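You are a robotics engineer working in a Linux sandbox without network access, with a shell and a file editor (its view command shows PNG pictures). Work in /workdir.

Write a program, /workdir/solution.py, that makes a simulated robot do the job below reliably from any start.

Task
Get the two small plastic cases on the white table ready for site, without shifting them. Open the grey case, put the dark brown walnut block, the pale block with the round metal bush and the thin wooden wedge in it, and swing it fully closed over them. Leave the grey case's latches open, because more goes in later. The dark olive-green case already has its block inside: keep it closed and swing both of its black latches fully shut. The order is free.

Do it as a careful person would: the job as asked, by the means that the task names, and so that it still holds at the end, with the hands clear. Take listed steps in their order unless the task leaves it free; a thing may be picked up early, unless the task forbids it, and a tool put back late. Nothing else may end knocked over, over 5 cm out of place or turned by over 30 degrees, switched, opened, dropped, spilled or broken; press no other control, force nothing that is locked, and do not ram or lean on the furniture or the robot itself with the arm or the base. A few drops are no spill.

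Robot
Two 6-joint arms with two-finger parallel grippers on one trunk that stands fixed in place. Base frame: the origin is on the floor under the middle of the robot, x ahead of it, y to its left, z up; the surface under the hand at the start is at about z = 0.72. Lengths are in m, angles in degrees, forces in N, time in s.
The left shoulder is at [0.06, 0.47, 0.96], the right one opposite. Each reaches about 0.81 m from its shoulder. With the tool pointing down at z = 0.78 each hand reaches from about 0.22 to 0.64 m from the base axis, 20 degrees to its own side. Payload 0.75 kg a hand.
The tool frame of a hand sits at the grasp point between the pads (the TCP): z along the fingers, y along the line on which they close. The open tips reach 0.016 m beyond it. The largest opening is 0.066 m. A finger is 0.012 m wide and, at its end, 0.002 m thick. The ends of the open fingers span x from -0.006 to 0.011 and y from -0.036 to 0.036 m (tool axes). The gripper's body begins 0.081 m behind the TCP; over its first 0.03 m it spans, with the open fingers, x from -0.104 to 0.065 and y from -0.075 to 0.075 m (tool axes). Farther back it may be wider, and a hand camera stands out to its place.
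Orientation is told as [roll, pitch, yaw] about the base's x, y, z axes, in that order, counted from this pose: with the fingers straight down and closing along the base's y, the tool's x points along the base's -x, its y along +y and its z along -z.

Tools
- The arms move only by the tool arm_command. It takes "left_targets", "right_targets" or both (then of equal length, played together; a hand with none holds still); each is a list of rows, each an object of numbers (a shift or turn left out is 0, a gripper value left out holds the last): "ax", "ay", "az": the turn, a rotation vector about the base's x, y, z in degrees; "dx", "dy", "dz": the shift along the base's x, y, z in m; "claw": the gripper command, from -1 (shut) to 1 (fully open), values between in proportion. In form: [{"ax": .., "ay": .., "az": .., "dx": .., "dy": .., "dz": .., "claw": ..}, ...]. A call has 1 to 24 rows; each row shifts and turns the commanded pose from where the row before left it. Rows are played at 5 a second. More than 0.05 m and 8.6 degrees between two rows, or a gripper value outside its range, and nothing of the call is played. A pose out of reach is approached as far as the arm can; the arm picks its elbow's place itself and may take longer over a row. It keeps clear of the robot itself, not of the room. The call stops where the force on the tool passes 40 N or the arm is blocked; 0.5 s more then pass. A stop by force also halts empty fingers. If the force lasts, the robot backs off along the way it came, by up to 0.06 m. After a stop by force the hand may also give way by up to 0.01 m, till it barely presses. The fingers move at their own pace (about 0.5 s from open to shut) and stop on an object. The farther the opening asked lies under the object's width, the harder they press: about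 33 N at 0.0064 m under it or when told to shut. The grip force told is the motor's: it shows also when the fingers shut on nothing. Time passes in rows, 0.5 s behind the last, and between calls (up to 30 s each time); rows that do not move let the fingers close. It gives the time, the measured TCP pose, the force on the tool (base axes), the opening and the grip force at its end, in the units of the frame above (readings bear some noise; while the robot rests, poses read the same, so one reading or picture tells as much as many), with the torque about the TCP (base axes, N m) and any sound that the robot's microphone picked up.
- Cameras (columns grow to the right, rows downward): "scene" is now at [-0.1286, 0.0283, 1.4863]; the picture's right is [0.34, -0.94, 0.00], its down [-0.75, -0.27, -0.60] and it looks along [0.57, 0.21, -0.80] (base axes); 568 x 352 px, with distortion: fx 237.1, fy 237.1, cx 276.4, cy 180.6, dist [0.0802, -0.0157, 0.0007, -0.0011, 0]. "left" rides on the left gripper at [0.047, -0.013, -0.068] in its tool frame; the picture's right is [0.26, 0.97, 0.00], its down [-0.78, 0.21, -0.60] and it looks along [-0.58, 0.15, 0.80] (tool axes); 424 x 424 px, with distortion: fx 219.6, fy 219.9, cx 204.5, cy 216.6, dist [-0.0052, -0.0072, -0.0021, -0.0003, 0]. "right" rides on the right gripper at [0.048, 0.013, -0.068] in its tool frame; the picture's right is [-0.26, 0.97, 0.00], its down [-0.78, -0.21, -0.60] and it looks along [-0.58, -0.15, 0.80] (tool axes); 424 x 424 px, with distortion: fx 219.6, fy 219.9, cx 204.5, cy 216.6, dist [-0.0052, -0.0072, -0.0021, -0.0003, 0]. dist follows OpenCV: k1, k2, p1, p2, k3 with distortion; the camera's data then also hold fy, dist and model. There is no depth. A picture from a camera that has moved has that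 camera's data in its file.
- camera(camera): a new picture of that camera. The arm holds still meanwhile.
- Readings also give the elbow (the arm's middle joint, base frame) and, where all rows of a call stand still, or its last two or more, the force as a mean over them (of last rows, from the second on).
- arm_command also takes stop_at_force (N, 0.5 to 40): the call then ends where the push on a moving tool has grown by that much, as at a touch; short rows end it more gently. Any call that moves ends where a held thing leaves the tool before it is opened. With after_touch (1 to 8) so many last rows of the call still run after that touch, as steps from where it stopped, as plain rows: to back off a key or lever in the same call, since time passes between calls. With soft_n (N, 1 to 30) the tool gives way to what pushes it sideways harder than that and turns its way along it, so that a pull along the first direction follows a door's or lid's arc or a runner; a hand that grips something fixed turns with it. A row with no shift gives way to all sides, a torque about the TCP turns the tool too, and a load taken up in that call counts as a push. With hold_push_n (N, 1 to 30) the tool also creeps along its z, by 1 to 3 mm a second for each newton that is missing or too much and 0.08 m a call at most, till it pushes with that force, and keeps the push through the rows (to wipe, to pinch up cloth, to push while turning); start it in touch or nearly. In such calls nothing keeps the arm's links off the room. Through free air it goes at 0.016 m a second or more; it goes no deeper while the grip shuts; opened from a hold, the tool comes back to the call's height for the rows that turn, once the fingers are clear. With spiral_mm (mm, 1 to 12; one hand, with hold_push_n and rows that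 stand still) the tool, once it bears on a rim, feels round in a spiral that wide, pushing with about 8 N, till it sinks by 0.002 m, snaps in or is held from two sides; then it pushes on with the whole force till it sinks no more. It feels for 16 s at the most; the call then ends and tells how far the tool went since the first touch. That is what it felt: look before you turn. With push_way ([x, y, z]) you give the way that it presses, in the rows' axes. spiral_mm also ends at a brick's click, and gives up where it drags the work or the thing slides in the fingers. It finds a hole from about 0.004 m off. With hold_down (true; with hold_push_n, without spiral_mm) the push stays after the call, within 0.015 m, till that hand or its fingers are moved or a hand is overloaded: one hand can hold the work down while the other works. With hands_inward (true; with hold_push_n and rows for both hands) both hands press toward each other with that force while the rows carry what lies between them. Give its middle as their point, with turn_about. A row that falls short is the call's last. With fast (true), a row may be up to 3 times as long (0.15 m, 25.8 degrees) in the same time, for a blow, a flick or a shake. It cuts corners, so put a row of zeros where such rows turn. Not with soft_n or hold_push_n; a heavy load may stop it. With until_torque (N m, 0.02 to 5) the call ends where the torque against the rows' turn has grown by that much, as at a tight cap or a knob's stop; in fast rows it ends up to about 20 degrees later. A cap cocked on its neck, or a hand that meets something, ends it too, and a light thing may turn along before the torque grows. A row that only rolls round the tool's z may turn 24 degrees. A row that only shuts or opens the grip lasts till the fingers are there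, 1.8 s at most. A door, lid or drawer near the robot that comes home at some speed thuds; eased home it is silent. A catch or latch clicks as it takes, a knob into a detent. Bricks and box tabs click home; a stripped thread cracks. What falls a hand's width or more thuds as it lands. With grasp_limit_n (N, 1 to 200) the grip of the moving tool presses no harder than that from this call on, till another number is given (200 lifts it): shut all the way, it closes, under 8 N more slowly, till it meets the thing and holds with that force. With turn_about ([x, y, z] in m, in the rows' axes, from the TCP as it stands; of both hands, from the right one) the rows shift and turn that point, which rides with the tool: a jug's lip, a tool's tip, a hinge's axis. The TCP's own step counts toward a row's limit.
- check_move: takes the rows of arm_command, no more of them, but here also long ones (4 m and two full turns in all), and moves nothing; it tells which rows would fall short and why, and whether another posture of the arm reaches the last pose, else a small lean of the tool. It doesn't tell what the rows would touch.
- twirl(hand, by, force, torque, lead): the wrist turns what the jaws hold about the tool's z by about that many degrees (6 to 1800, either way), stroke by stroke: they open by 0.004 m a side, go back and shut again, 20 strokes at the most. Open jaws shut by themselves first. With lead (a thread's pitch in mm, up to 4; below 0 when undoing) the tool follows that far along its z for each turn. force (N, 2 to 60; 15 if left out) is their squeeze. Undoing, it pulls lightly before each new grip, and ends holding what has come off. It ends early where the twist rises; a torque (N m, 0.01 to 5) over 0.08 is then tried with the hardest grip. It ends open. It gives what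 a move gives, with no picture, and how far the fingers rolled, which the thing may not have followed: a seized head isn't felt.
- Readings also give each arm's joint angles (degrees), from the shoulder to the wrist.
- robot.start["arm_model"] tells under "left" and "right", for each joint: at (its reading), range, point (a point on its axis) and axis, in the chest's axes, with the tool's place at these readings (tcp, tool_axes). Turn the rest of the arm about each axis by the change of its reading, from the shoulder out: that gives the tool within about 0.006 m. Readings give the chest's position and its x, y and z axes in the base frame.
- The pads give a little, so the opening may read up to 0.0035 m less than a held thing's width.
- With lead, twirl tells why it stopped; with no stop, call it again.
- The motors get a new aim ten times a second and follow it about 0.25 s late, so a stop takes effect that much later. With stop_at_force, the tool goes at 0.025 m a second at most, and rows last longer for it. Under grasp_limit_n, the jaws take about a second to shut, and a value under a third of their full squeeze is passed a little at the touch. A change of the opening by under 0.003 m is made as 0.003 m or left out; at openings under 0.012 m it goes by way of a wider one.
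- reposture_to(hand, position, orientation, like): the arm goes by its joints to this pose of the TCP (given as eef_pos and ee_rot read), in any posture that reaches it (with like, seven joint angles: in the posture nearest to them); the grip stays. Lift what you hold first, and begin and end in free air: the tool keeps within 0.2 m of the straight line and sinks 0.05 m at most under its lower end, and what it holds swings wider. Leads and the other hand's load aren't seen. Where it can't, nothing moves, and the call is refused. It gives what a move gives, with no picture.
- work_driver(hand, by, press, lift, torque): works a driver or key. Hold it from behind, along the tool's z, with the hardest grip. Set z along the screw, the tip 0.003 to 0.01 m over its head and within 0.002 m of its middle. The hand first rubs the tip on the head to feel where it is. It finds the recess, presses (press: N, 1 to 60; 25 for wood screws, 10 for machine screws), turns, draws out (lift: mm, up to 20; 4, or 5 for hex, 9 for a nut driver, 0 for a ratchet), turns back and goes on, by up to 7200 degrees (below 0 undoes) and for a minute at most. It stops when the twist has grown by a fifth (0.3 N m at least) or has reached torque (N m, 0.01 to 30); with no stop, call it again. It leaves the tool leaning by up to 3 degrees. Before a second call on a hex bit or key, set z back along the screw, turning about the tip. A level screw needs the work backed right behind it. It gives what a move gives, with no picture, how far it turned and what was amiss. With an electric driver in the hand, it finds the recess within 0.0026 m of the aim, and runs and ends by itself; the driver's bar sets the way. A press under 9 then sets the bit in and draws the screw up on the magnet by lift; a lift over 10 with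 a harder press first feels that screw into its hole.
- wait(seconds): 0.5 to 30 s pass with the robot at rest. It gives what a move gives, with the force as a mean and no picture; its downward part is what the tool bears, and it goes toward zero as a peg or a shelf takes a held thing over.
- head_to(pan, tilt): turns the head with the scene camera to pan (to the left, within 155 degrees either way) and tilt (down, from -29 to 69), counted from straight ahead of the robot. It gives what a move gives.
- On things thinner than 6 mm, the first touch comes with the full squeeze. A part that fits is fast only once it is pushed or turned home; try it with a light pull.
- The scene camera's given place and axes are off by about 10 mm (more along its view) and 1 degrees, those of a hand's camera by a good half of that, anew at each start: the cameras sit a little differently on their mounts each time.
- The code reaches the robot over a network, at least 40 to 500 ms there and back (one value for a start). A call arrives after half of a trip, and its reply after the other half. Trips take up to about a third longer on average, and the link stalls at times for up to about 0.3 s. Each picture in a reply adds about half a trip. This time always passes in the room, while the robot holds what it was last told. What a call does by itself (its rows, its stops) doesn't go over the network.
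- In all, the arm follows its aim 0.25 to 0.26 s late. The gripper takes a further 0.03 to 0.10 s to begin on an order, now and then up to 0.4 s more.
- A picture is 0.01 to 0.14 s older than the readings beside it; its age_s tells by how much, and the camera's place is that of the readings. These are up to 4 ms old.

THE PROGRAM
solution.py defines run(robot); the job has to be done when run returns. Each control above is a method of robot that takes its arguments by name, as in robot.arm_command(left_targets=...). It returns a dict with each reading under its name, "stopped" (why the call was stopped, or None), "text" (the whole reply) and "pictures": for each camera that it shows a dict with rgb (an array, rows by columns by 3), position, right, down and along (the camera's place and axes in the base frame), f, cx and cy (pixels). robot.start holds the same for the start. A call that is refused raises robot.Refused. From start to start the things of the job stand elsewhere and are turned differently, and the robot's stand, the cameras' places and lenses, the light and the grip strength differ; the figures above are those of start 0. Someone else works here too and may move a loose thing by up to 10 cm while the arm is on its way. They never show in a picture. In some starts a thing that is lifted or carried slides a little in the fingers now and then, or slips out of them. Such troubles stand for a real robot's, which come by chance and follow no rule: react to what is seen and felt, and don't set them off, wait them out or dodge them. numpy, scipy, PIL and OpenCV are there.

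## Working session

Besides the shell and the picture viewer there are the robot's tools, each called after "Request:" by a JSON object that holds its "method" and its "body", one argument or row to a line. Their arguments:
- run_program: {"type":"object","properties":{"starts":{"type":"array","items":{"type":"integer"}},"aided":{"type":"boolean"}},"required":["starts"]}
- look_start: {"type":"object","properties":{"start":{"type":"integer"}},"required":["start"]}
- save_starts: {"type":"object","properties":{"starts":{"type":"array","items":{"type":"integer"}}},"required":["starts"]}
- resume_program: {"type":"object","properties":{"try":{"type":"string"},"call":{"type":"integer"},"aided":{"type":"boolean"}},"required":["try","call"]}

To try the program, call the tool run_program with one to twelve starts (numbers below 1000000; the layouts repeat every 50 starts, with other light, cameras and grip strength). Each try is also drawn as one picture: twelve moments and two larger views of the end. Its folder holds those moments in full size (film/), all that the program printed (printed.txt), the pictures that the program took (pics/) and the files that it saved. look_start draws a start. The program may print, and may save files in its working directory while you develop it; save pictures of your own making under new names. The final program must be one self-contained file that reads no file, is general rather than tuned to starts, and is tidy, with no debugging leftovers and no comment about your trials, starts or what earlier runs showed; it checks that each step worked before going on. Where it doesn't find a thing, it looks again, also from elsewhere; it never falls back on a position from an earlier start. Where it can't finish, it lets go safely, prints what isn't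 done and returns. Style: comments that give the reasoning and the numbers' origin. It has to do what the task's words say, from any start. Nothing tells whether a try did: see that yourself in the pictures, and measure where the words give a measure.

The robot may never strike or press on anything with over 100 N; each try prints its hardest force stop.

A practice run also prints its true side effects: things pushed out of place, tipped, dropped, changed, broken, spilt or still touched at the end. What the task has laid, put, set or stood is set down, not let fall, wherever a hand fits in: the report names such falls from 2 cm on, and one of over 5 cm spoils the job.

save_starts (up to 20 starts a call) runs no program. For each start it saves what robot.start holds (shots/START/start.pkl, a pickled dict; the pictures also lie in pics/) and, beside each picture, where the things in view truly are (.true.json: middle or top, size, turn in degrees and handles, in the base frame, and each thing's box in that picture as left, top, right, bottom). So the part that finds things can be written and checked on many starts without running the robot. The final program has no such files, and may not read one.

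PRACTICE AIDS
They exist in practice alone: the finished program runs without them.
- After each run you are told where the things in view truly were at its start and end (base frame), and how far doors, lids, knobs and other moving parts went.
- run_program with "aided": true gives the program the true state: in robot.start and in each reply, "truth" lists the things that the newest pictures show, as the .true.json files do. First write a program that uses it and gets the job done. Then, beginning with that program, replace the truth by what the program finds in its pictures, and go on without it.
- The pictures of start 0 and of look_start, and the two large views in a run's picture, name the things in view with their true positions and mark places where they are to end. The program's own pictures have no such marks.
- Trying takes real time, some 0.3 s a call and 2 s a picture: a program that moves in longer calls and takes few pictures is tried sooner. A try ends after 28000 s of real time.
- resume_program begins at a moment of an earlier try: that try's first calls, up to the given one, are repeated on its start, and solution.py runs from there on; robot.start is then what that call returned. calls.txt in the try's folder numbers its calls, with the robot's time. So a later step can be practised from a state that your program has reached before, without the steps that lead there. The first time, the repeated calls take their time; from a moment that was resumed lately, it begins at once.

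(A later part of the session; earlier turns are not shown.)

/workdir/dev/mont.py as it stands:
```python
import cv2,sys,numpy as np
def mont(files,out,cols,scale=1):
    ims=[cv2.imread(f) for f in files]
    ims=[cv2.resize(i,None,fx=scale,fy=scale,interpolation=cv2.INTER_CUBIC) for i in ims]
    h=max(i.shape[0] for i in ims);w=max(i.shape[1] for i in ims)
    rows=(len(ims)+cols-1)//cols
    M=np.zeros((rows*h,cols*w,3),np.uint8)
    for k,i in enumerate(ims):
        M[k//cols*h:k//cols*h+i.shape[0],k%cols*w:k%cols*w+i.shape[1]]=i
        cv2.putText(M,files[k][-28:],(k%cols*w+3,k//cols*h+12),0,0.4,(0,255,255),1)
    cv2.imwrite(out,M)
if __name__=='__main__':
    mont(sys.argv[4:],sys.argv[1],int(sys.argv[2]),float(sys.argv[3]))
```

View /workdir/dev/m1.png

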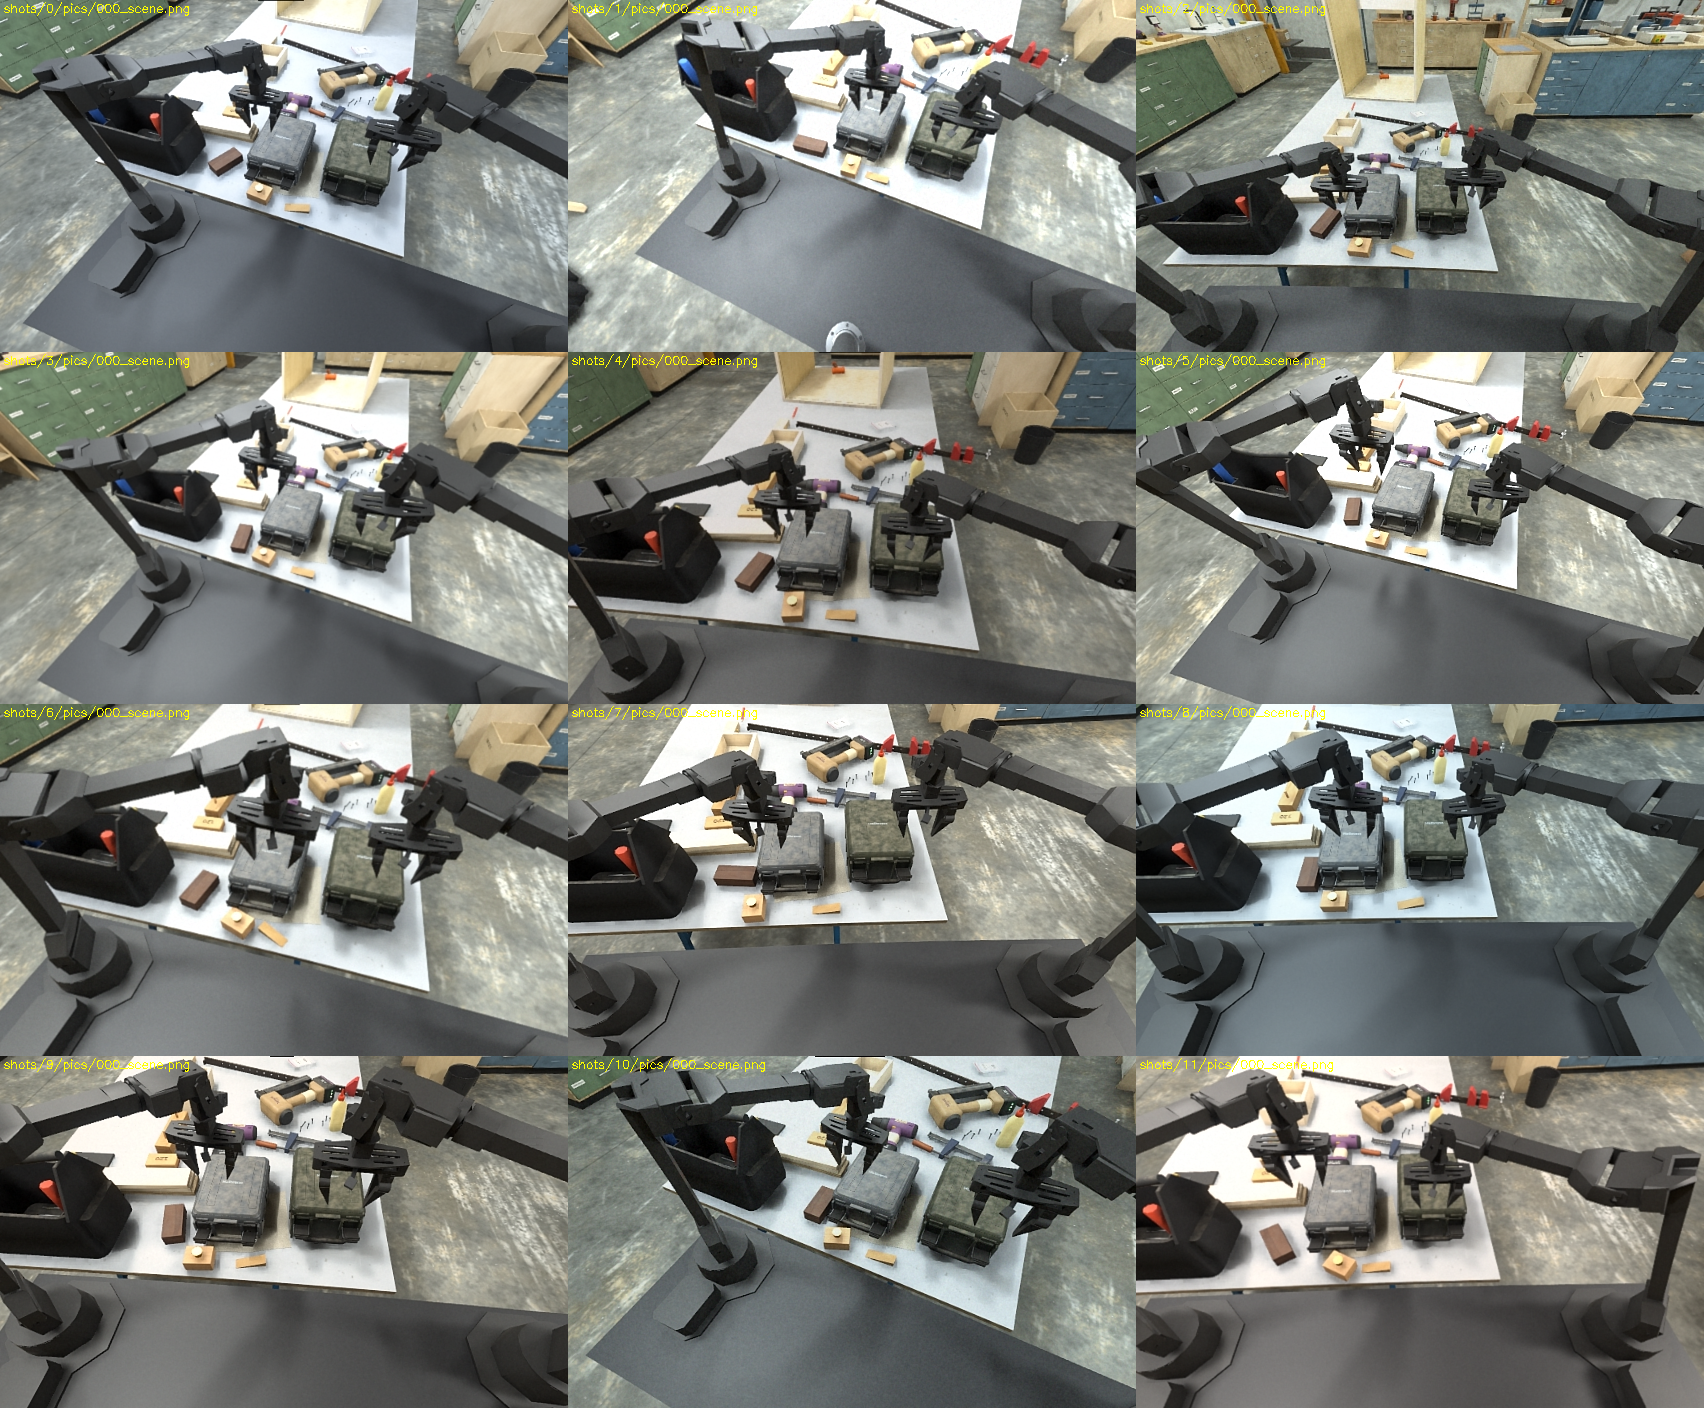

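View /workdir/dev/m2.png

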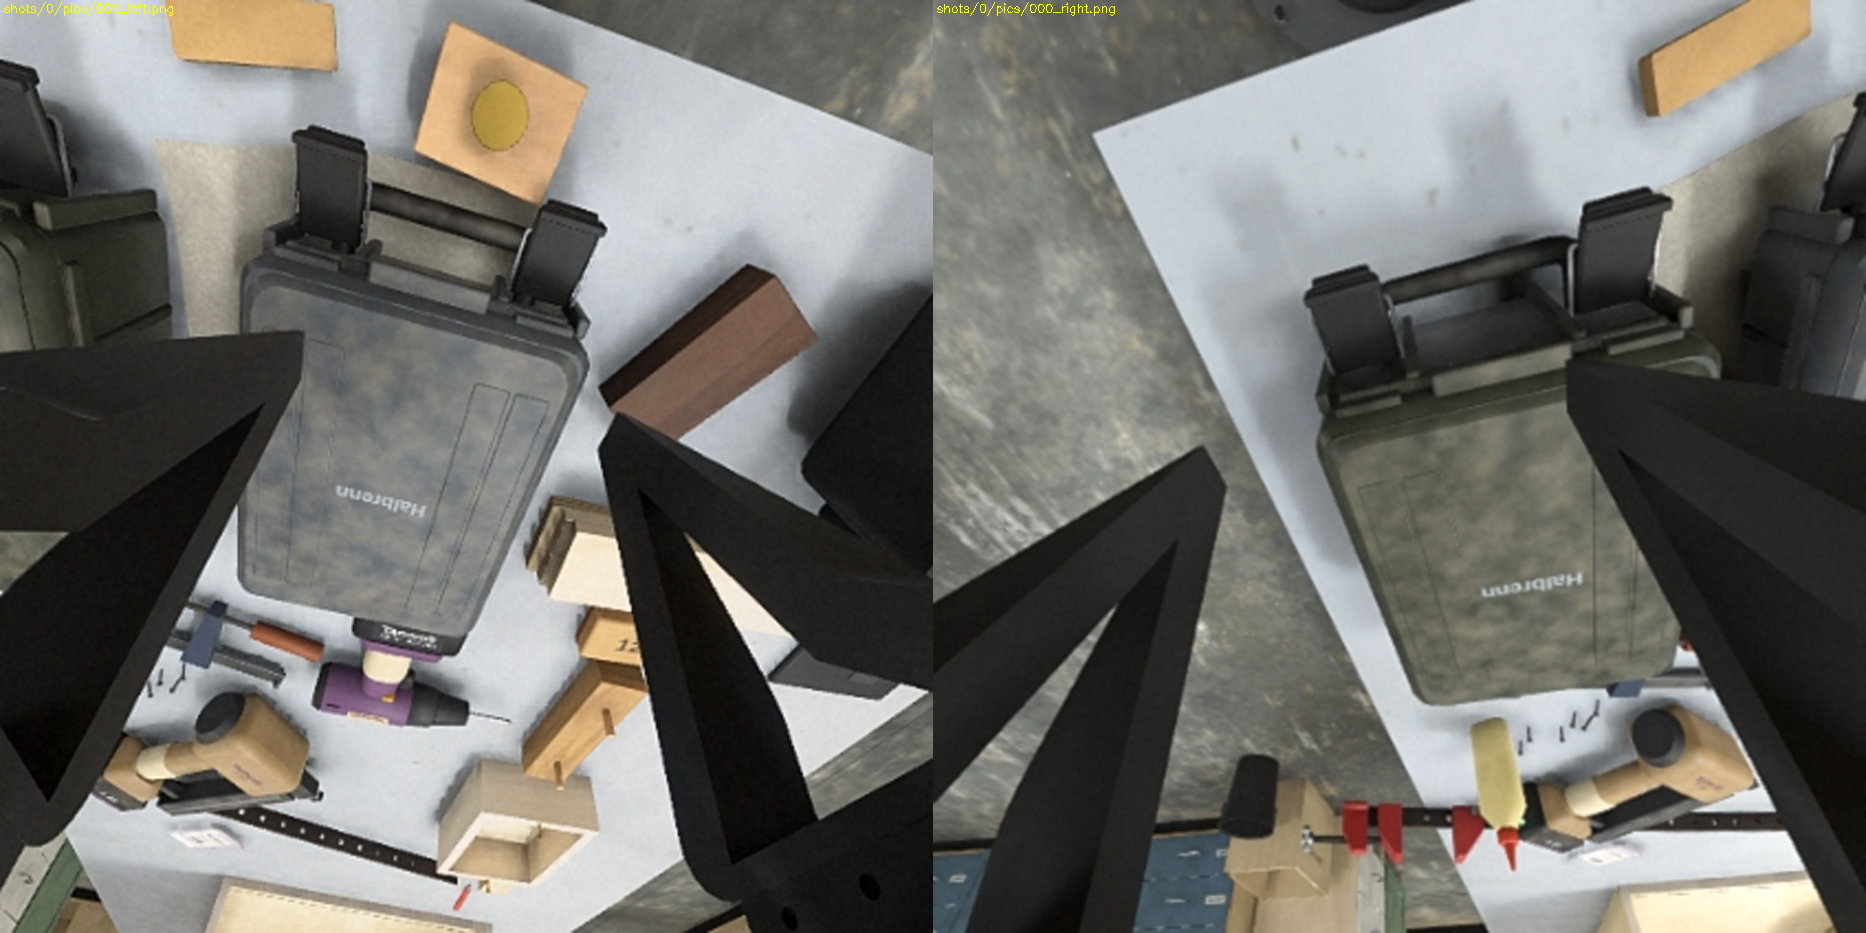

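```bash
cd /workdir; cat > dev/base0.py <<'E'
import numpy as np, time, pickle
from scipy.spatial.transform import Rotation as Rot
R0=np.diag([-1.,1,-1])
def rpy(r,p,y): return Rot.from_euler('xyz',[r,p,y],degrees=True).as_matrix()@R0
def pose(o,h): return np.array(o[h+'_eef_pos']), rpy(*o[h+'_ee_rot'])
def rows_between(p0,Ra,p1,Rb,step=0.04,ang=7.5,claw=None):
    rv=Rot.from_matrix(Rb@Ra.T).as_rotvec(degrees=True); d=p1-p0
    n=int(max(1,np.ceil(np.linalg.norm(d)/step),np.ceil(np.linalg.norm(rv)/ang)))
    r=dict(dx=d[0]/n,dy=d[1]/n,dz=d[2]/n,ax=rv[0]/n,ay=rv[1]/n,az=rv[2]/n)
    r={k:float(v) for k,v in r.items()}
    if claw is not None: r['claw']=claw
    return [dict(r) for _ in range(n)]
class A:
    def __init__(s,robot):
        s.r=robot; s.o=robot.start; s.cmd={h:pose(s.o,h) for h in('left','right')}; s.log=[]
    def go(s,h,p,R,claw=None,step=0.04,ang=7.5,**kw):
        p=np.array(p,float)
        rows=rows_between(*s.cmd[h],p,R,step,ang,claw)
        while rows:
            s.o=s.r.arm_command(**{h+'_targets':rows[:24]},**kw); rows=rows[24:]
            if s.o['stopped']: break
        s.cmd[h]=(p,R)
        q,Q=pose(s.o,h)
        if s.o['stopped']: s.cmd[h]=(q,Q)
        print(h,'t',s.o['clock'],'aim',p.round(3),'err',((q-p)*1000).round(1),Rot.from_matrix(Q@R.T).as_rotvec(degrees=True).round(1),'F',s.o[h+'_wrist_force'],'gap',s.o[h+'_finger_gap'],s.o['stopped'],list(s.o.get('pictures',{})))
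        return s.o
    def pic(s,c):
        o=s.r.camera(camera=c); s.log.append(o); return o
E
cat dev/base0.py > solution.py; cat >> solution.py <<'E'
def run(robot):
    a=A(robot)
    o=a.go('left',[0.33,0.255,0.95],rpy(0,0,0)); print(o['text']); print(o.keys())
    o=a.pic('left'); print(o['text']); print(o.keys())
    o=robot.check_move(left_targets=[dict(dx=0.5)]); print(o)
    a.go('left',[0.37,0.255,0.87],rpy(0,0,0)); a.pic('left')
    a.go('left',[0.35,0.255,0.83],rpy(0,-25,0)); a.pic('left')
    a.go('left',[0.34,0.255,0.82],rpy(0,-40,-15)); a.pic('left')
    a.go('left',[0.36,0.33,0.90],rpy(0,0,-45)); a.pic('left')
    a.go('left',[0.42,0.42,0.90],rpy(0,0,-90)); a.pic('left')
    a.go('left',[0.42,0.42,0.83],rpy(-20,0,0)@R0@rpy(0,0,-90)); a.pic('left')
    a.go('left',[0.35,0.40,1.0],rpy(0,0,-20)); a.pic('left')
    a.go('right',[0.35,-0.04,0.92],rpy(0,0,0)); a.pic('right')
    a.go('right',[0.32,-0.11,0.86],rpy(0,-20,20)); a.pic('right')
    a.go('right',[0.36,-0.18,0.88],rpy(0,0,70)); a.pic('right')
    a.go('right',[0.38,-0.20,0.80],rpy(25,0,0)@R0@rpy(0,0,90)); a.pic('right')
    a.go('right',[0.35,-0.35,1.0],rpy(0,0,30)); a.pic('scene')
    o=robot.head_to(pan=15,tilt=45); print(o['text'],o.get('pictures',{}).keys()); a.pic('scene')
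    pickle.dump(a.log,open('log.pkl','wb'))
E
```

```text
(no output)
```

Request:
{"method": "run_program", "body": {
  "starts": [0],
  "aided": true
}}

```text
start 0: the program ran to its end; ended at 26 s after 29 calls; force stops 0; side effects: none; picture: runs/003_start0/film.png
truly, at the start (base frame, m): rough walnut block middle [0.409, 0.458, 0.74], turned -28.0 degrees; bushed block middle [0.309, 0.268, 0.741], turned 85.0 degrees; left latch middle [0.374, 0.03, 0.804], turned to 70.0 degrees (shut 0.0, open 70.0); right latch middle [0.374, -0.111, 0.804], turned to 70.0 degrees (shut 0.0, open 70.0); oak wedge middle [0.303, 0.121, 0.729], turned 101.0 degrees; left latch middle [0.364, 0.324, 0.765], turned to 70.0 degrees (shut 0.0, open 70.0); brass bush middle [0.308, 0.268, 0.765], slid to 0.0 (shut 0.0, open 0.016); pull jig case lid middle [0.537, 0.255, 0.815], turned to -0.0 degrees (shut 0.0, open 105.0); hinge jig case lid middle [0.548, -0.04, 0.854], turned to -0.0 degrees (shut 0.0, open 105.0); right latch middle [0.365, 0.183, 0.765], turned to 70.0 degrees (shut 0.0, open 70.0); pull jig case middle [0.519, 0.255, 0.757], turned -90.0 degrees; shop rag middle [0.468, 0.201, 0.721], its own corners [[0.613, 0.09, 0.721], [0.572, 0.345, 0.721], [0.332, 0.31, 0.721], [0.373, 0.054, 0.721]], 100% lying open; hinge jig case middle [0.529, -0.04, 0.776], turned -90.0 degrees; nut driver middle [0.335, 0.629, 0.853], turned 90.0 degrees; battery pack middle [0.712, 0.31, 0.758], turned 90.0 degrees
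truly, at the end (base frame, m): rough walnut block middle [0.409, 0.458, 0.74], turned -28.0 degrees; bushed block middle [0.309, 0.268, 0.741], turned 85.0 degrees; left latch middle [0.374, 0.03, 0.804], turned to 70.0 degrees (shut 0.0, open 70.0); right latch middle [0.374, -0.111, 0.804], turned to 70.0 degrees (shut 0.0, open 70.0); oak wedge middle [0.303, 0.121, 0.729], turned 101.0 degrees; left latch middle [0.364, 0.324, 0.765], turned to 70.0 degrees (shut 0.0, open 70.0); nut driver middle [0.335, 0.629, 0.853], turned 90.0 degrees; brass bush middle [0.308, 0.268, 0.765], slid to 0.0 (shut 0.0, open 0.016); pull jig case lid middle [0.537, 0.255, 0.815], turned to -0.0 degrees (shut 0.0, open 105.0); right latch middle [0.365, 0.183, 0.765], turned to 70.0 degrees (shut 0.0, open 70.0); pull jig case middle [0.519, 0.255, 0.757], turned -90.0 degrees; shop rag middle [0.468, 0.201, 0.721], its own corners [[0.613, 0.09, 0.721], [0.572, 0.345, 0.721], [0.332, 0.31, 0.721], [0.373, 0.054, 0.721]], 100% lying open; hinge jig case lid middle [0.548, -0.04, 0.854], turned to -0.0 degrees (shut 0.0, open 105.0); tool tote middle [0.399, 0.761, 0.888], turned 90.0 degrees; plywood strip middle [0.583, 0.643, 0.765], turned 95.0 degrees; screwdriver middle [0.421, 0.762, 0.74], turned 90.0 degrees
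truly, parts that move: left latch turns from 0 (shut) to 70 (open) degrees: 70 at the start, 70 to 70 on the way, 70 at the end; right latch turns from 0 (shut) to 70 (open) degrees: 70 at the start, 70 to 70 on the way, 70 at the end; left latch turns from 0 (shut) to 70 (open) degrees: 70 at the start, 70 to 70 on the way, 70 at the end; brass bush slides from 0 (shut) to 16 (open) mm: 0 at the start, 0 to 0 on the way, 0 at the end; pull jig case lid turns from 0 (shut) to 105 (open) degrees: -0 at the start, -0 to -0 on the way, -0 at the end; hinge jig case lid turns from 0 (shut) to 105 (open) degrees: -0 at the start, -0 to -0 on the way, -0 at the end; right latch turns from 0 (shut) to 70 (open) degrees: 70 at the start, 70 to 70 on the way, 70 at the end
, {'name': 'hinge jig case', 'centre': [0.529, -0.04, 0.776], 'size': [0.21, 0.321, 0.112], 'yaw': -90.0, 'tilt': 0, 'foot_top_z': [0.72, 0.833]}, {'name': 'nut driver', 'centre': [0.335, 0.629, 0.853], 'size': [0.03, 0.03, 0.245], 'yaw': 90.0, 'tilt': 0, 'foot_top_z': [0.731, 0.976]}, {'name': 'battery pack', 'centre': [0.712, 0.31, 0.758], 'size': [0.112, 0.074, 0.06], 'yaw': 90.0, 'tilt': 87, 'foot_top_z': [0.719, 0.796]}], 'pictures': {}}
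left t 2.5 aim [0.37  0.255 0.87 ] err [-3.7 -0.5  5.7] [-0.1 -0.3  0.1] F [-2.9, 1.8, 4.3] gap 0.066 None []
left t 4.3 aim [0.35  0.255 0.83 ] err [-1.2  2.8 -3. ] [0.6 0.3 0.3] F [8.2, -7.9, -4.8] gap 0.066 None []
left t 5.9 aim [0.34  0.255 0.82 ] err [-0.7  1.   1.5] [-0.5  0.  -0.1] F [6.2, -2.7, 1.1] gap 0.066 None []
left t 8.3 aim [0.36 0.33 0.9 ] err [-3.2 -0.1  2.7] [-0.9  0.1  0.4] F [-11.2, 3.8, -1.3] gap 0.066 None []
left t 10.4 aim [0.42 0.42 0.9 ] err [-2.4 -1.2  1.9] [-0.9  1.   0.2] F [-13.2, 1.1, -1.1] gap 0.066 None []
left t 11.8 aim [0.42 0.42 0.83] err [0.  0.2 6.1] [-0.2  0.8 -0.8] F [2.2, -0.1, 5.3] gap 0.066 None []
left t 14.6 aim [0.35 0.4  1.  ] err [-0.5  1.2 -7.5] [-0.4  1.2 -0.2] F [1.8, 0.6, -7.8] gap 0.066 None []
right t 16.0 aim [ 0.35 -0.04  0.92] err [-1.5 -2.8  7.8] [ 0.6 -0.4  0.1] F [1.0, 0.5, 4.5] gap 0.066 None []
right t 17.6 aim [ 0.32 -0.11  0.86] err [-2.8 -3.  -6.2] [-0.7  1.3 -0.2] F [7.4, 12.4, -4.7] gap 0.066 None []
right t 20.1 aim [ 0.36 -0.18  0.88] err [-3.3 -1.7  4.7] [ 0.9  1.  -0.3] F [-11.2, -9.5, -1.0] gap 0.066 None []
right t 21.9 aim [ 0.38 -0.2   0.8 ] err [-1.9 -0.2 10.3] [0.5 1.2 1. ] F [1.7, 1.4, 5.6] gap 0.066 None []
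right t 24.5 aim [ 0.35 -0.35  1.  ] err [-1.   1.2 -2.5] [0.7 1.7 0.4] F [1.2, 0.3, -8.4] gap 0.066 None []
clock: 25.9
left_eef_pos: [0.3499, 0.4006, 0.9958]
left_ee_rot: [-0.6, 0.6, -20.3]
left_wrist_force: [5.3, 0.2, -3.7]
left_wrist_torque: [-0.11, -0.17, -0.01]
left_finger_gap: 0.066
left_grasp_force: 0.1
left_joint angles: [13.1, -9.5, 0.0, 113.1, 0.5, 77.2, -7.3]
left_elbow: [0.0691, 0.4681, 1.2661]
right_eef_pos: [0.349, -0.3493, 0.9985]
right_ee_rot: [1.3, 1.2, 30.3]
right_wrist_force: [1.6, 1.5, -7.6]
right_wrist_torque: [0.24, -0.3, 0.0]
right_finger_gap: 0.066
right_grasp_force: 0.0
right_joint angles: [22.0, -6.5, 0.0, 109.3, 1.1, 78.6, -8.5]
right_elbow: [0.0831, -0.461, 1.265]
chest position: [0.0, -0.0001, 0.96]
chest axes: [[1.0, 0.0, 0.0], [0.0, 1.0, 0.0], [0.0, 0.0, 1.0]]
head pan, tilt: [15.1, 44.9] dict_keys([])
```

```bash
cd /workdir; ls runs/003_start0 runs/003_start0/*/; cat runs/003_start0/calls.txt | cut -c1-200| head; cut -c1-900 runs/003_start0/printed.txt | head -50; python3 dev/mont.py dev/m1.png 3 1.5 $(ls runs/003_start0/pics/*left.png | tail -n 8)
```

```text
runs/003_start0:
calls.txt
film
film.png
log.pkl
pics
printed.txt
solution.py

runs/003_start0/film/:
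00_0s.png
01_6s.png
02_6s.png
03_12s.png
04_18s.png
05_18s.png
06_24s.png
07_24s.png
08_25s.png
09_26s.png
10_26s.png
11_26s.png

runs/003_start0/pics/:
000_left.json
000_left.png
000_right.json
000_right.png
000_scene.json
000_scene.png
002_left.json
002_left.png
005_left.json
005_left.png
007_left.json
007_left.png
010_left.json
010_left.png
012_left.json
012_left.png
014_left.json
014_left.png
017_left.json
017_left.png
019_left.json
019_left.png
021_right.json
021_right.png
024_right.json
024_right.png
026_right.json
026_right.png
028_right.json
028_right.png
031_scene.json
031_scene.png
033_scene.json
033_scene.png
1 1.0 s arm_command
2 1.1 s camera
3 1.3 s check_move
4 2.5 s arm_command
5 2.7 s camera
6 4.3 s arm_command
7 4.4 s camera
8 5.9 s arm_command
9 6.0 s camera
10 8.3 s arm_command
left t 1.0 aim [0.33  0.255 0.95 ] err [ 1.8  0.5 -4.8] [0.8 0.9 0.1] F [11.3, -8.7, -1.5] gap 0.066 None []
clock: 1.0
left_eef_pos: [0.3318, 0.2555, 0.9452]
left_ee_rot: [0.8, 0.9, 0.1]
left_wrist_force: [11.3, -8.7, -1.5]
left_wrist_torque: [0.24, 0.2, -0.02]
left_finger_gap: 0.066
left_grasp_force: 0.0
left_joint angles: [38.3, 2.4, 0.0, 109.5, -0.1, 69.3, 38.4]
left_elbow: [0.1171, 0.425, 1.2569]
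right_eef_pos: [0.3431, -0.0859, 1.0147]
right_ee_rot: [-0.5, 0.5, 0.1]
right_wrist_force: [3.3, 5.7, 2.4]
right_wrist_torque: [-0.22, 0.06, -0.02]
right_finger_gap: 0.066
right_grasp_force: 0.0
right_joint angles: [53.6, 24.8, 0.0, 63.9, 0.2, 92.1, 53.4]
right_elbow: [0.1671, -0.325, 1.2069]
left joints allow a turn about the tool's z of: [210.0, -130.0]
chest position: [0.0, -0.0001, 0.96]
chest axes: [[1.0, 0.0, 0.0], [0.0, 1.0, 0.0], [0.0, 0.0, 1.0]]
head pan, tilt: [19.9, 52.9]
dict_keys(['stopped', 'text', 'clock', 'left_eef_pos', 'left_ee_rot', 'left_wrist_force', 'left_wrist_torque', 'left_finger_gap', 'left_grasp_force', 'left_joint angles', 'left_elbow', 'right_eef_pos', 'right_ee_rot', 'right_wrist_force', 'right_wrist_torque', 'right_finger_gap', 'right_grasp_force', 'right_joint angles', 'right_elbow', "left joints allow a turn about the tool's z of", 'chest position', 'chest axes', 'head pan, tilt', 'truth', 'pictures'])
taken
dict_keys(['stopped', 'text', 'taken', 'truth', 'pictures'])
{'stopped': None, 'text': 'left hand would fall short: row 1 (row 1: the arm is stretched; short by 0.237 m and 0.0 degrees; no clear posture reaches the last pose from here)', 'left hand would fall short': 'row 1 (row 1: the arm is stretched; short by 0.237 m and 0.0 degrees; no clear posture reaches the last pose from here)', 'truth': [{'name': 'rough walnut block', 'centre': [0.409, 0.458, 0.74], 'size': [0.13, 0.06, 0.04], 'yaw': -28.0, 'tilt': 0, 'foot_top_z': [0.72, 0.76]}, {'name': 'bushed block', 'centre': [0.309, 0.268, 0.741], 'size': [0.08, 0.06, 0.04], 'yaw': 85.0, 'tilt': 1, 'foot_top_z': [0.72, 0.761]}, {'name': 'left latch', 'centre': [0.374, 0.03, 0.804], 'handles': [[0.351, 0.03, 0.805]], 'moves': 'turns', 'axis': [0.0, -1.0, 0.0], 'pivot': [0.402, 0.03, 0.796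], 'now': 70.0, 'shut_open': [0.0, 70.0]}, {'name': 'right latch', 'centre': [0.374, -0.111, 0.804], 'handles': [
left t 2.5 aim [0.37  0.255 0.87 ] err [-3.7 -0.5  5.7] [-0.1 -0.3  0.1] F [-2.9, 1.8, 4.3] gap 0.066 None []
left t 4.3 aim [0.35  0.255 0.83 ] err [-1.2  2.8 -3. ] [0.6 0.3 0.3] F [8.2, -7.9, -4.8] gap 0.066 None []
left t 5.9 aim [0.34  0.255 0.82 ] err [-0.7  1.   1.5] [-0.5  0.  -0.1] F [6.2, -2.7, 1.1] gap 0.066 None []
left t 8.3 aim [0.36 0.33 0.9 ] err [-3.2 -0.1  2.7] [-0.9  0.1  0.4] F [-11.2, 3.8, -1.3] gap 0.066 None []
left t 10.4 aim [0.42 0.42 0.9 ] err [-2.4 -1.2  1.9] [-0.9  1.   0.2] F [-13.2, 1.1, -1.1] gap 0.066 None []
left t 11.8 aim [0.42 0.42 0.83] err [0.  0.2 6.1] [-0.2  0.8 -0.8] F [2.2, -0.1, 5.3] gap 0.066 None []
left t 14.6 aim [0.35 0.4  1.  ] err [-0.5  1.2 -7.5] [-0.4  1.2 -0.2] F [1.8, 0.6, -7.8] gap 0.066 None []
right t 16.0 aim [ 0.35 -0.04  0.92] err [-1.5 -2.8  7.8] [ 0.6 -0.4  0.1] F [1.0, 0.5, 4.5] gap 0.066 None []
right t 17.6 aim [ 0.32 -0.11  0.86] err [-2.8 -3.  -6.2] [-0.7  1.3 -0.2] F [7.4, 12.4, -4.7] gap 0.066 None []
right t 20.1 aim [ 0.36 -0.18  0.88] err [-3.3 -1.7  4.7] [ 0.9  1.  -0.3] F [-11.2, -9.5, -1.0] gap 0.066 None []
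right t 21.9 aim [ 0.38 -0.2   0.8 ] err [-1.9 -0.2 10.3] [0.5 1.2 1. ] F [1.7, 1.4, 5.6] gap 0.066 None []
right t 24.5 aim [ 0.35 -0.35  1.  ] err [-1.   1.2 -2.5] [0.7 1.7 0.4] F [1.2, 0.3, -8.4] gap 0.066 None []
clock: 25.9
left_eef_pos: [0.3499, 0.4006, 0.9958]
left_ee_rot: [-0.6, 0.6, -20.3]
left_wrist_force: [5.3, 0.2, -3.7]
left_wrist_torque: [-0.11, -0.17, -0.01]
left_finger_gap: 0.066
left_grasp_force: 0.1
left_joint angles: [13.1, -9.5, 0.0, 113.1, 0.5, 77.2, -7.3]
left_elbow: [0.0691, 0.4681, 1.2661]
right_eef_pos: [0.349, -0.3493, 0.9985]
right_ee_rot: [1.3, 1.2, 30.3]
right_wrist_force: [1.6, 1.5, -7.6]
```

View /workdir/runs/003_start0/film.png

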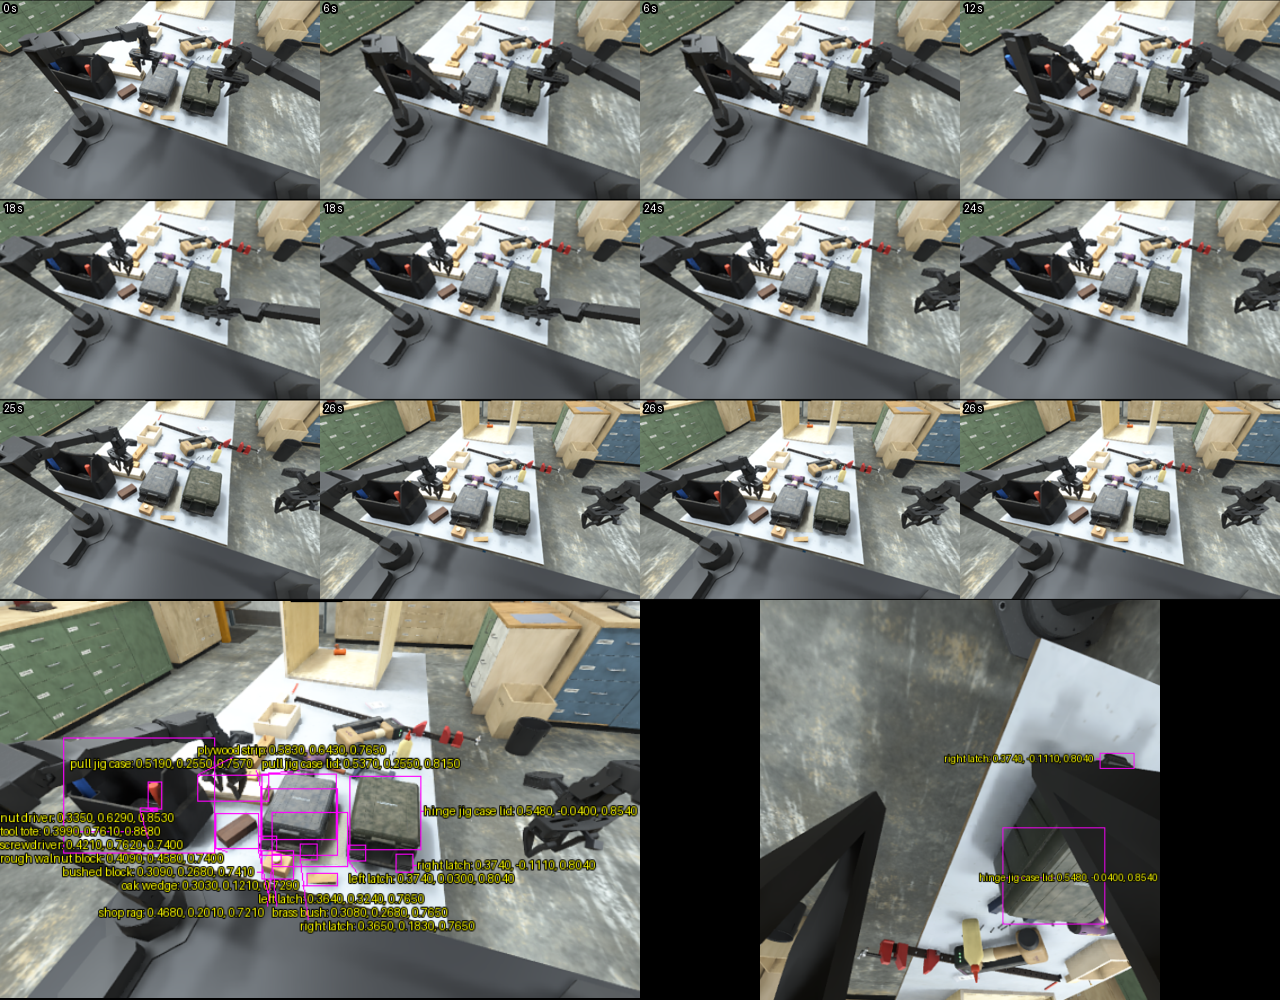

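View /workdir/dev/m1.png

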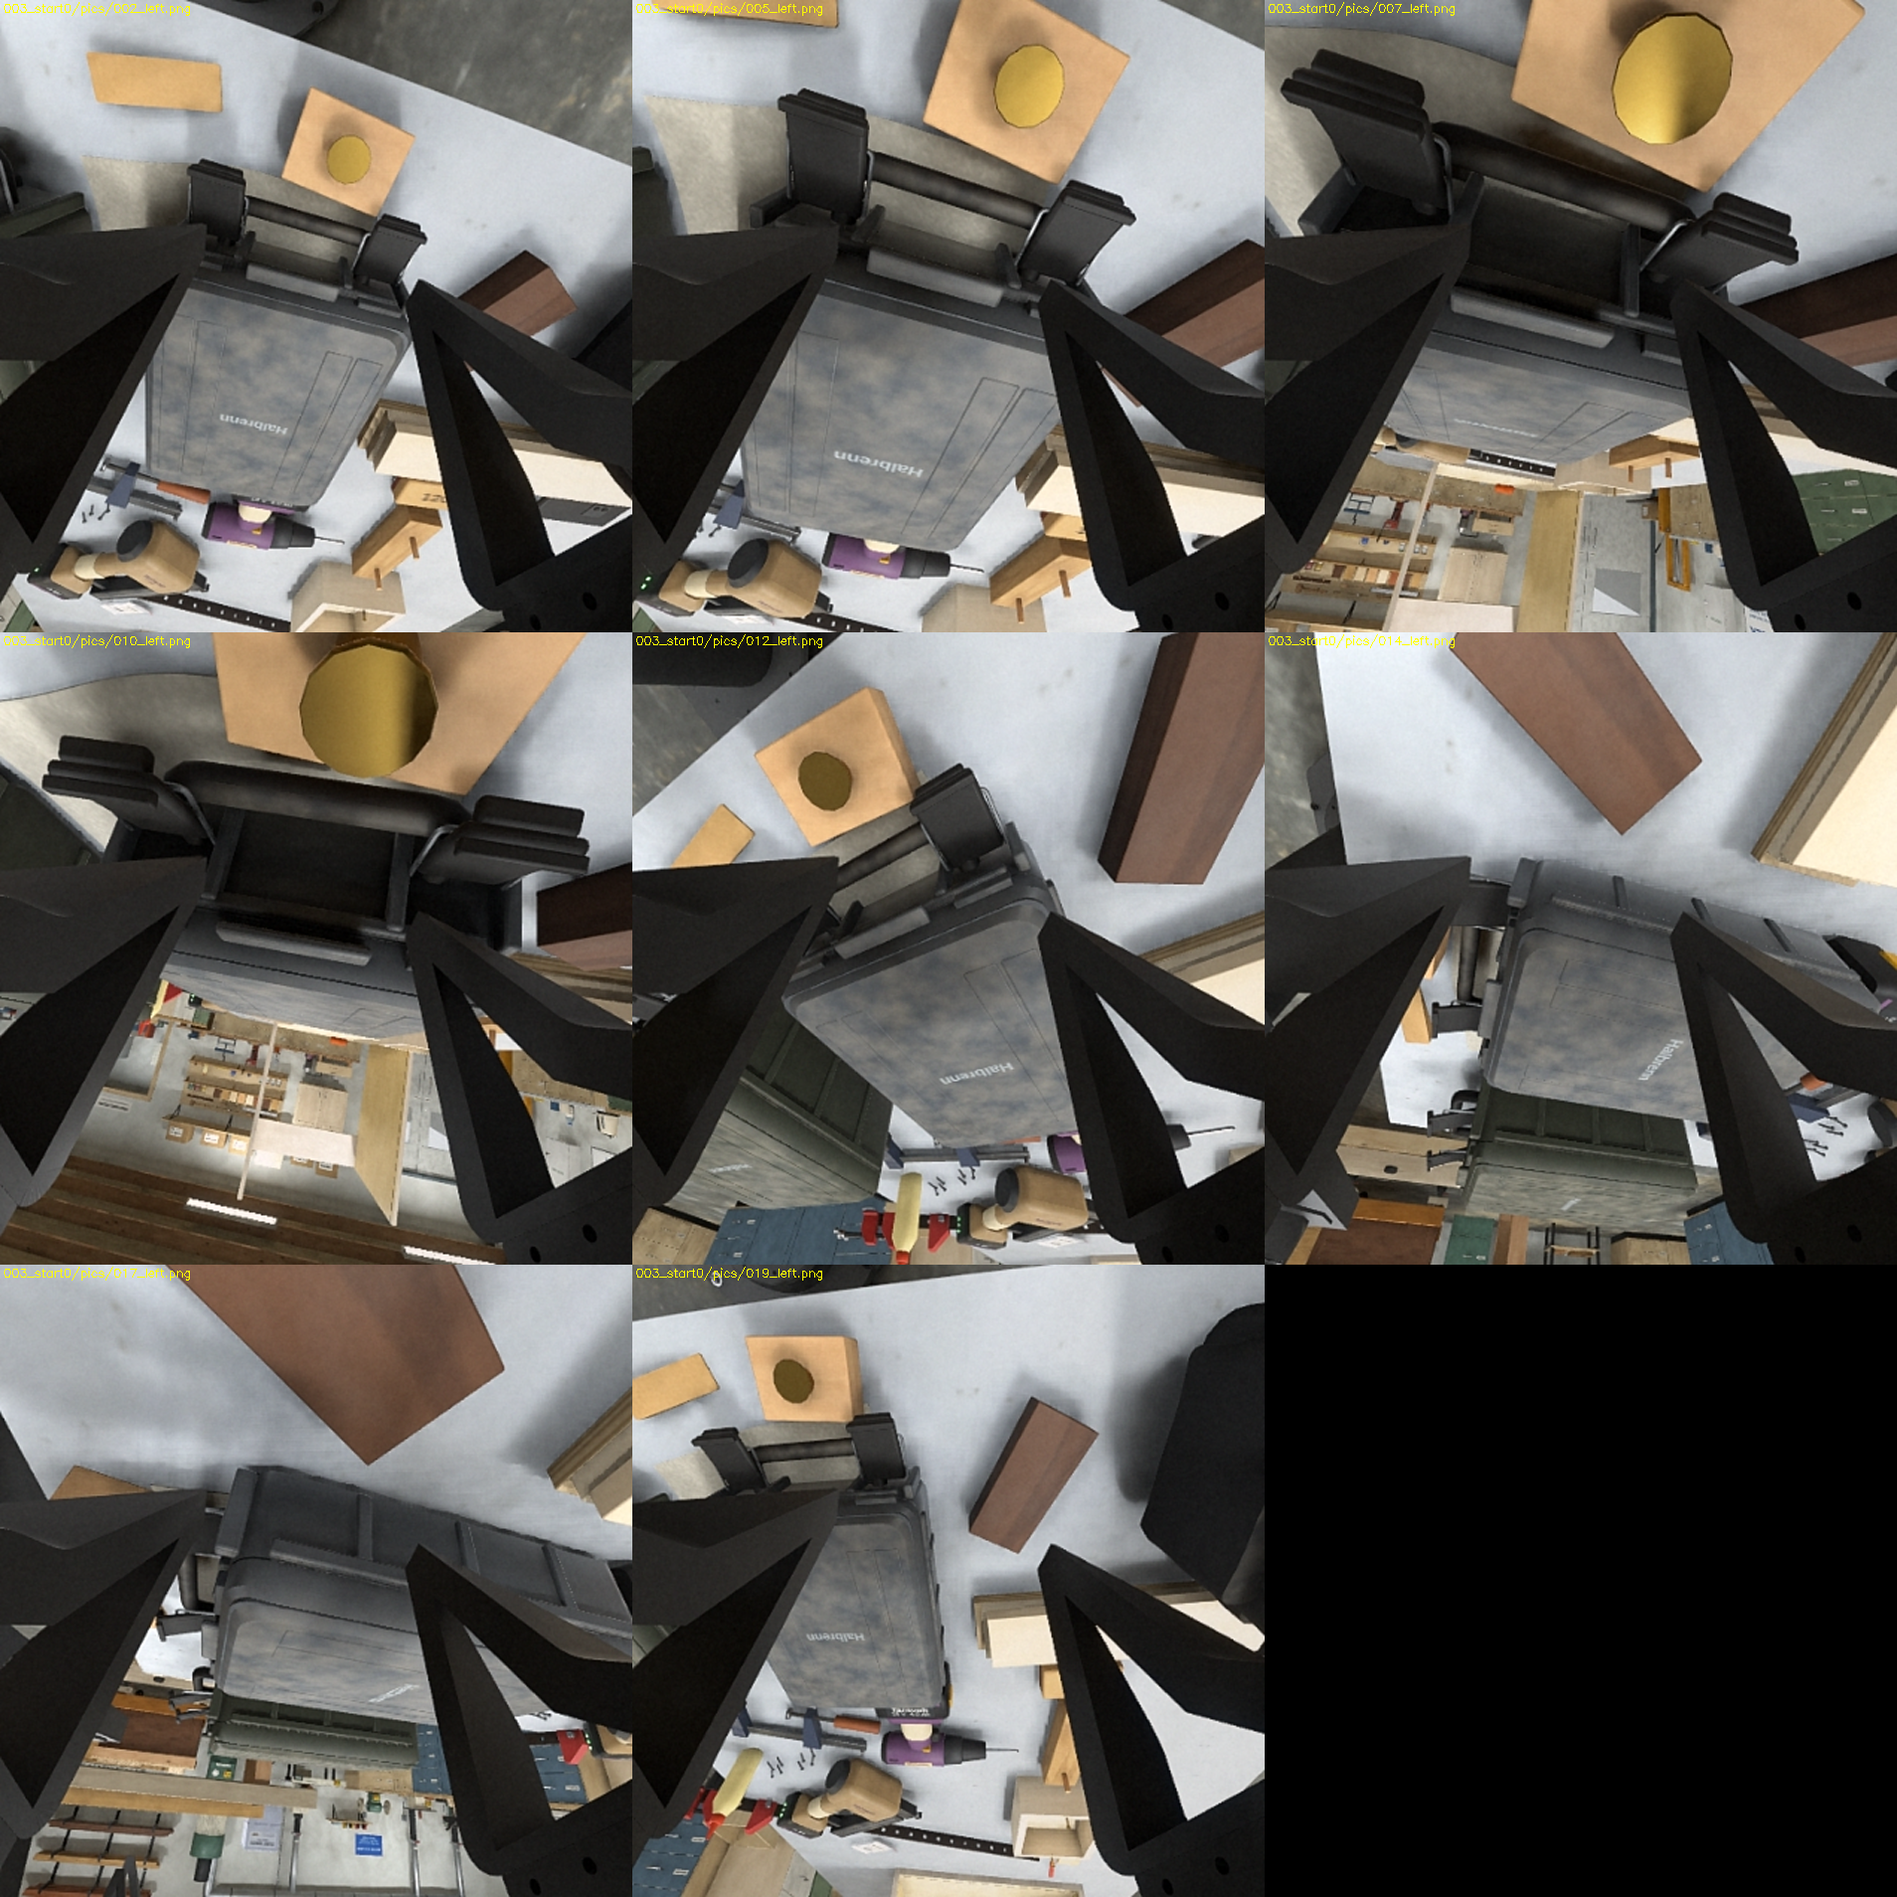

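```bash
cd /workdir; cat > dev/ov.py <<'E'
import cv2,json,numpy as np,pickle,sys
def cam(j):
    R=np.array([j['right'],j['down'],j['along']],float)
    return R,np.array(j['position'],float),np.array([[j['f'],0,j['cx']],[0,j['fy'],j['cy']],[0,0,1]]),np.array(j['dist'],float)
def proj(j,P):
    R,c,K,d=cam(j)
    Q=(np.asarray(P,float)-c)@R.T
    uv=cv2.projectPoints(Q.reshape(-1,1,3),np.zeros(3),np.zeros(3),K,d)[0].reshape(-1,2)
    uv[(Q[:,2]<0.01)|(np.hypot(Q[:,0],Q[:,1])>1.6*Q[:,2])]=np.nan
    return uv
def box(t):
    a=np.radians(t['yaw']);R=np.array([[np.cos(a),-np.sin(a),0],[np.sin(a),np.cos(a),0],[0,0,1]])
    return np.array([t['centre']+R@(np.array([i,j,k])*np.array(t['size'])/2) for i in(-1,1) for j in(-1,1) for k in (-1,1)])
E=[(a,b) for a in range(8) for b in range(a) if bin(a^b).count('1')==1]
def line(im,j,a,b,S,col):
    uv=proj(j,np.linspace(a,b,12))
    for p,q in zip(uv,uv[1:]):
        if np.isfinite(p+q).all(): cv2.line(im,tuple(((p+.5)*S-.5).round().astype(int).tolist()),tuple(((q+.5)*S-.5).round().astype(int).tolist()),col,1)
def draw(j,rgb,T,S=2):
    im=cv2.resize(rgb[...,::-1],None,fx=S,fy=S,interpolation=cv2.INTER_CUBIC)
    im=(255*(im/255.)**0.7).astype(np.uint8)
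    for t in T:
        if 'size' in t and t['name'] in('rough walnut block','bushed block','oak wedge'):
            B=box(t)
            for a,b in E: line(im,j,B[a],B[b],S,(0,0,255))
        for p in t.get('handles',[])+([t['pivot']] if 'pivot' in t else [])+([t['centre']] if 'bush' in t['name'] else []):
            u=proj(j,[p])[0]
            if np.isfinite(u).all(): cv2.circle(im,tuple((u*S).astype(int).tolist()),3,(0,255,0),-1)
    return im
def grid(ims,cols):
    h=max(i.shape[0] for i in ims);w=max(i.shape[1] for i in ims)
    rows=(len(ims)+cols-1)//cols
    M=np.zeros((rows*h,cols*w,3),np.uint8)
    for k,i in enumerate(ims): M[k//cols*h:k//cols*h+i.shape[0],k%cols*w:k%cols*w+i.shape[1]]=i
    return M
E
cat > dev/t1.py <<'E'
import sys; sys.path.insert(0,'dev')
from ov import *
L=pickle.load(open('runs/003_start0/log.pkl','rb'))
T=json.load(open('shots/0/pics/000_scene.true.json'))['things']
print(L[0]['truth'])
ims=[]
for k in [0,4,7,8,9,10,11]:
    o=L[k]
    for c,p in o['pictures'].items(): ims.append(draw(p,p['rgb'],T,2))
cv2.imwrite('dev/m1.png',grid(ims[:4],2))
cv2.imwrite('dev/m2.png',grid(ims[3:],2))
E
python3 dev/t1.py | cut -c1-600
```

```text
[{'name': 'rough walnut block', 'centre': [0.409, 0.458, 0.74], 'size': [0.13, 0.06, 0.04], 'yaw': -28.0, 'tilt': 0, 'foot_top_z': [0.72, 0.76]}, {'name': 'bushed block', 'centre': [0.309, 0.268, 0.741], 'size': [0.08, 0.06, 0.04], 'yaw': 85.0, 'tilt': 1, 'foot_top_z': [0.72, 0.761]}, {'name': 'left latch', 'centre': [0.374, 0.03, 0.804], 'handles': [[0.351, 0.03, 0.805]], 'moves': 'turns', 'axis': [0.0, -1.0, 0.0], 'pivot': [0.402, 0.03, 0.796], 'now': 70.0, 'shut_open': [0.0, 70.0]}, {'name': 'right latch', 'centre': [0.374, -0.111, 0.804], 'handles': [[0.351, -0.111, 0.804]], 'moves': 'turn
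```

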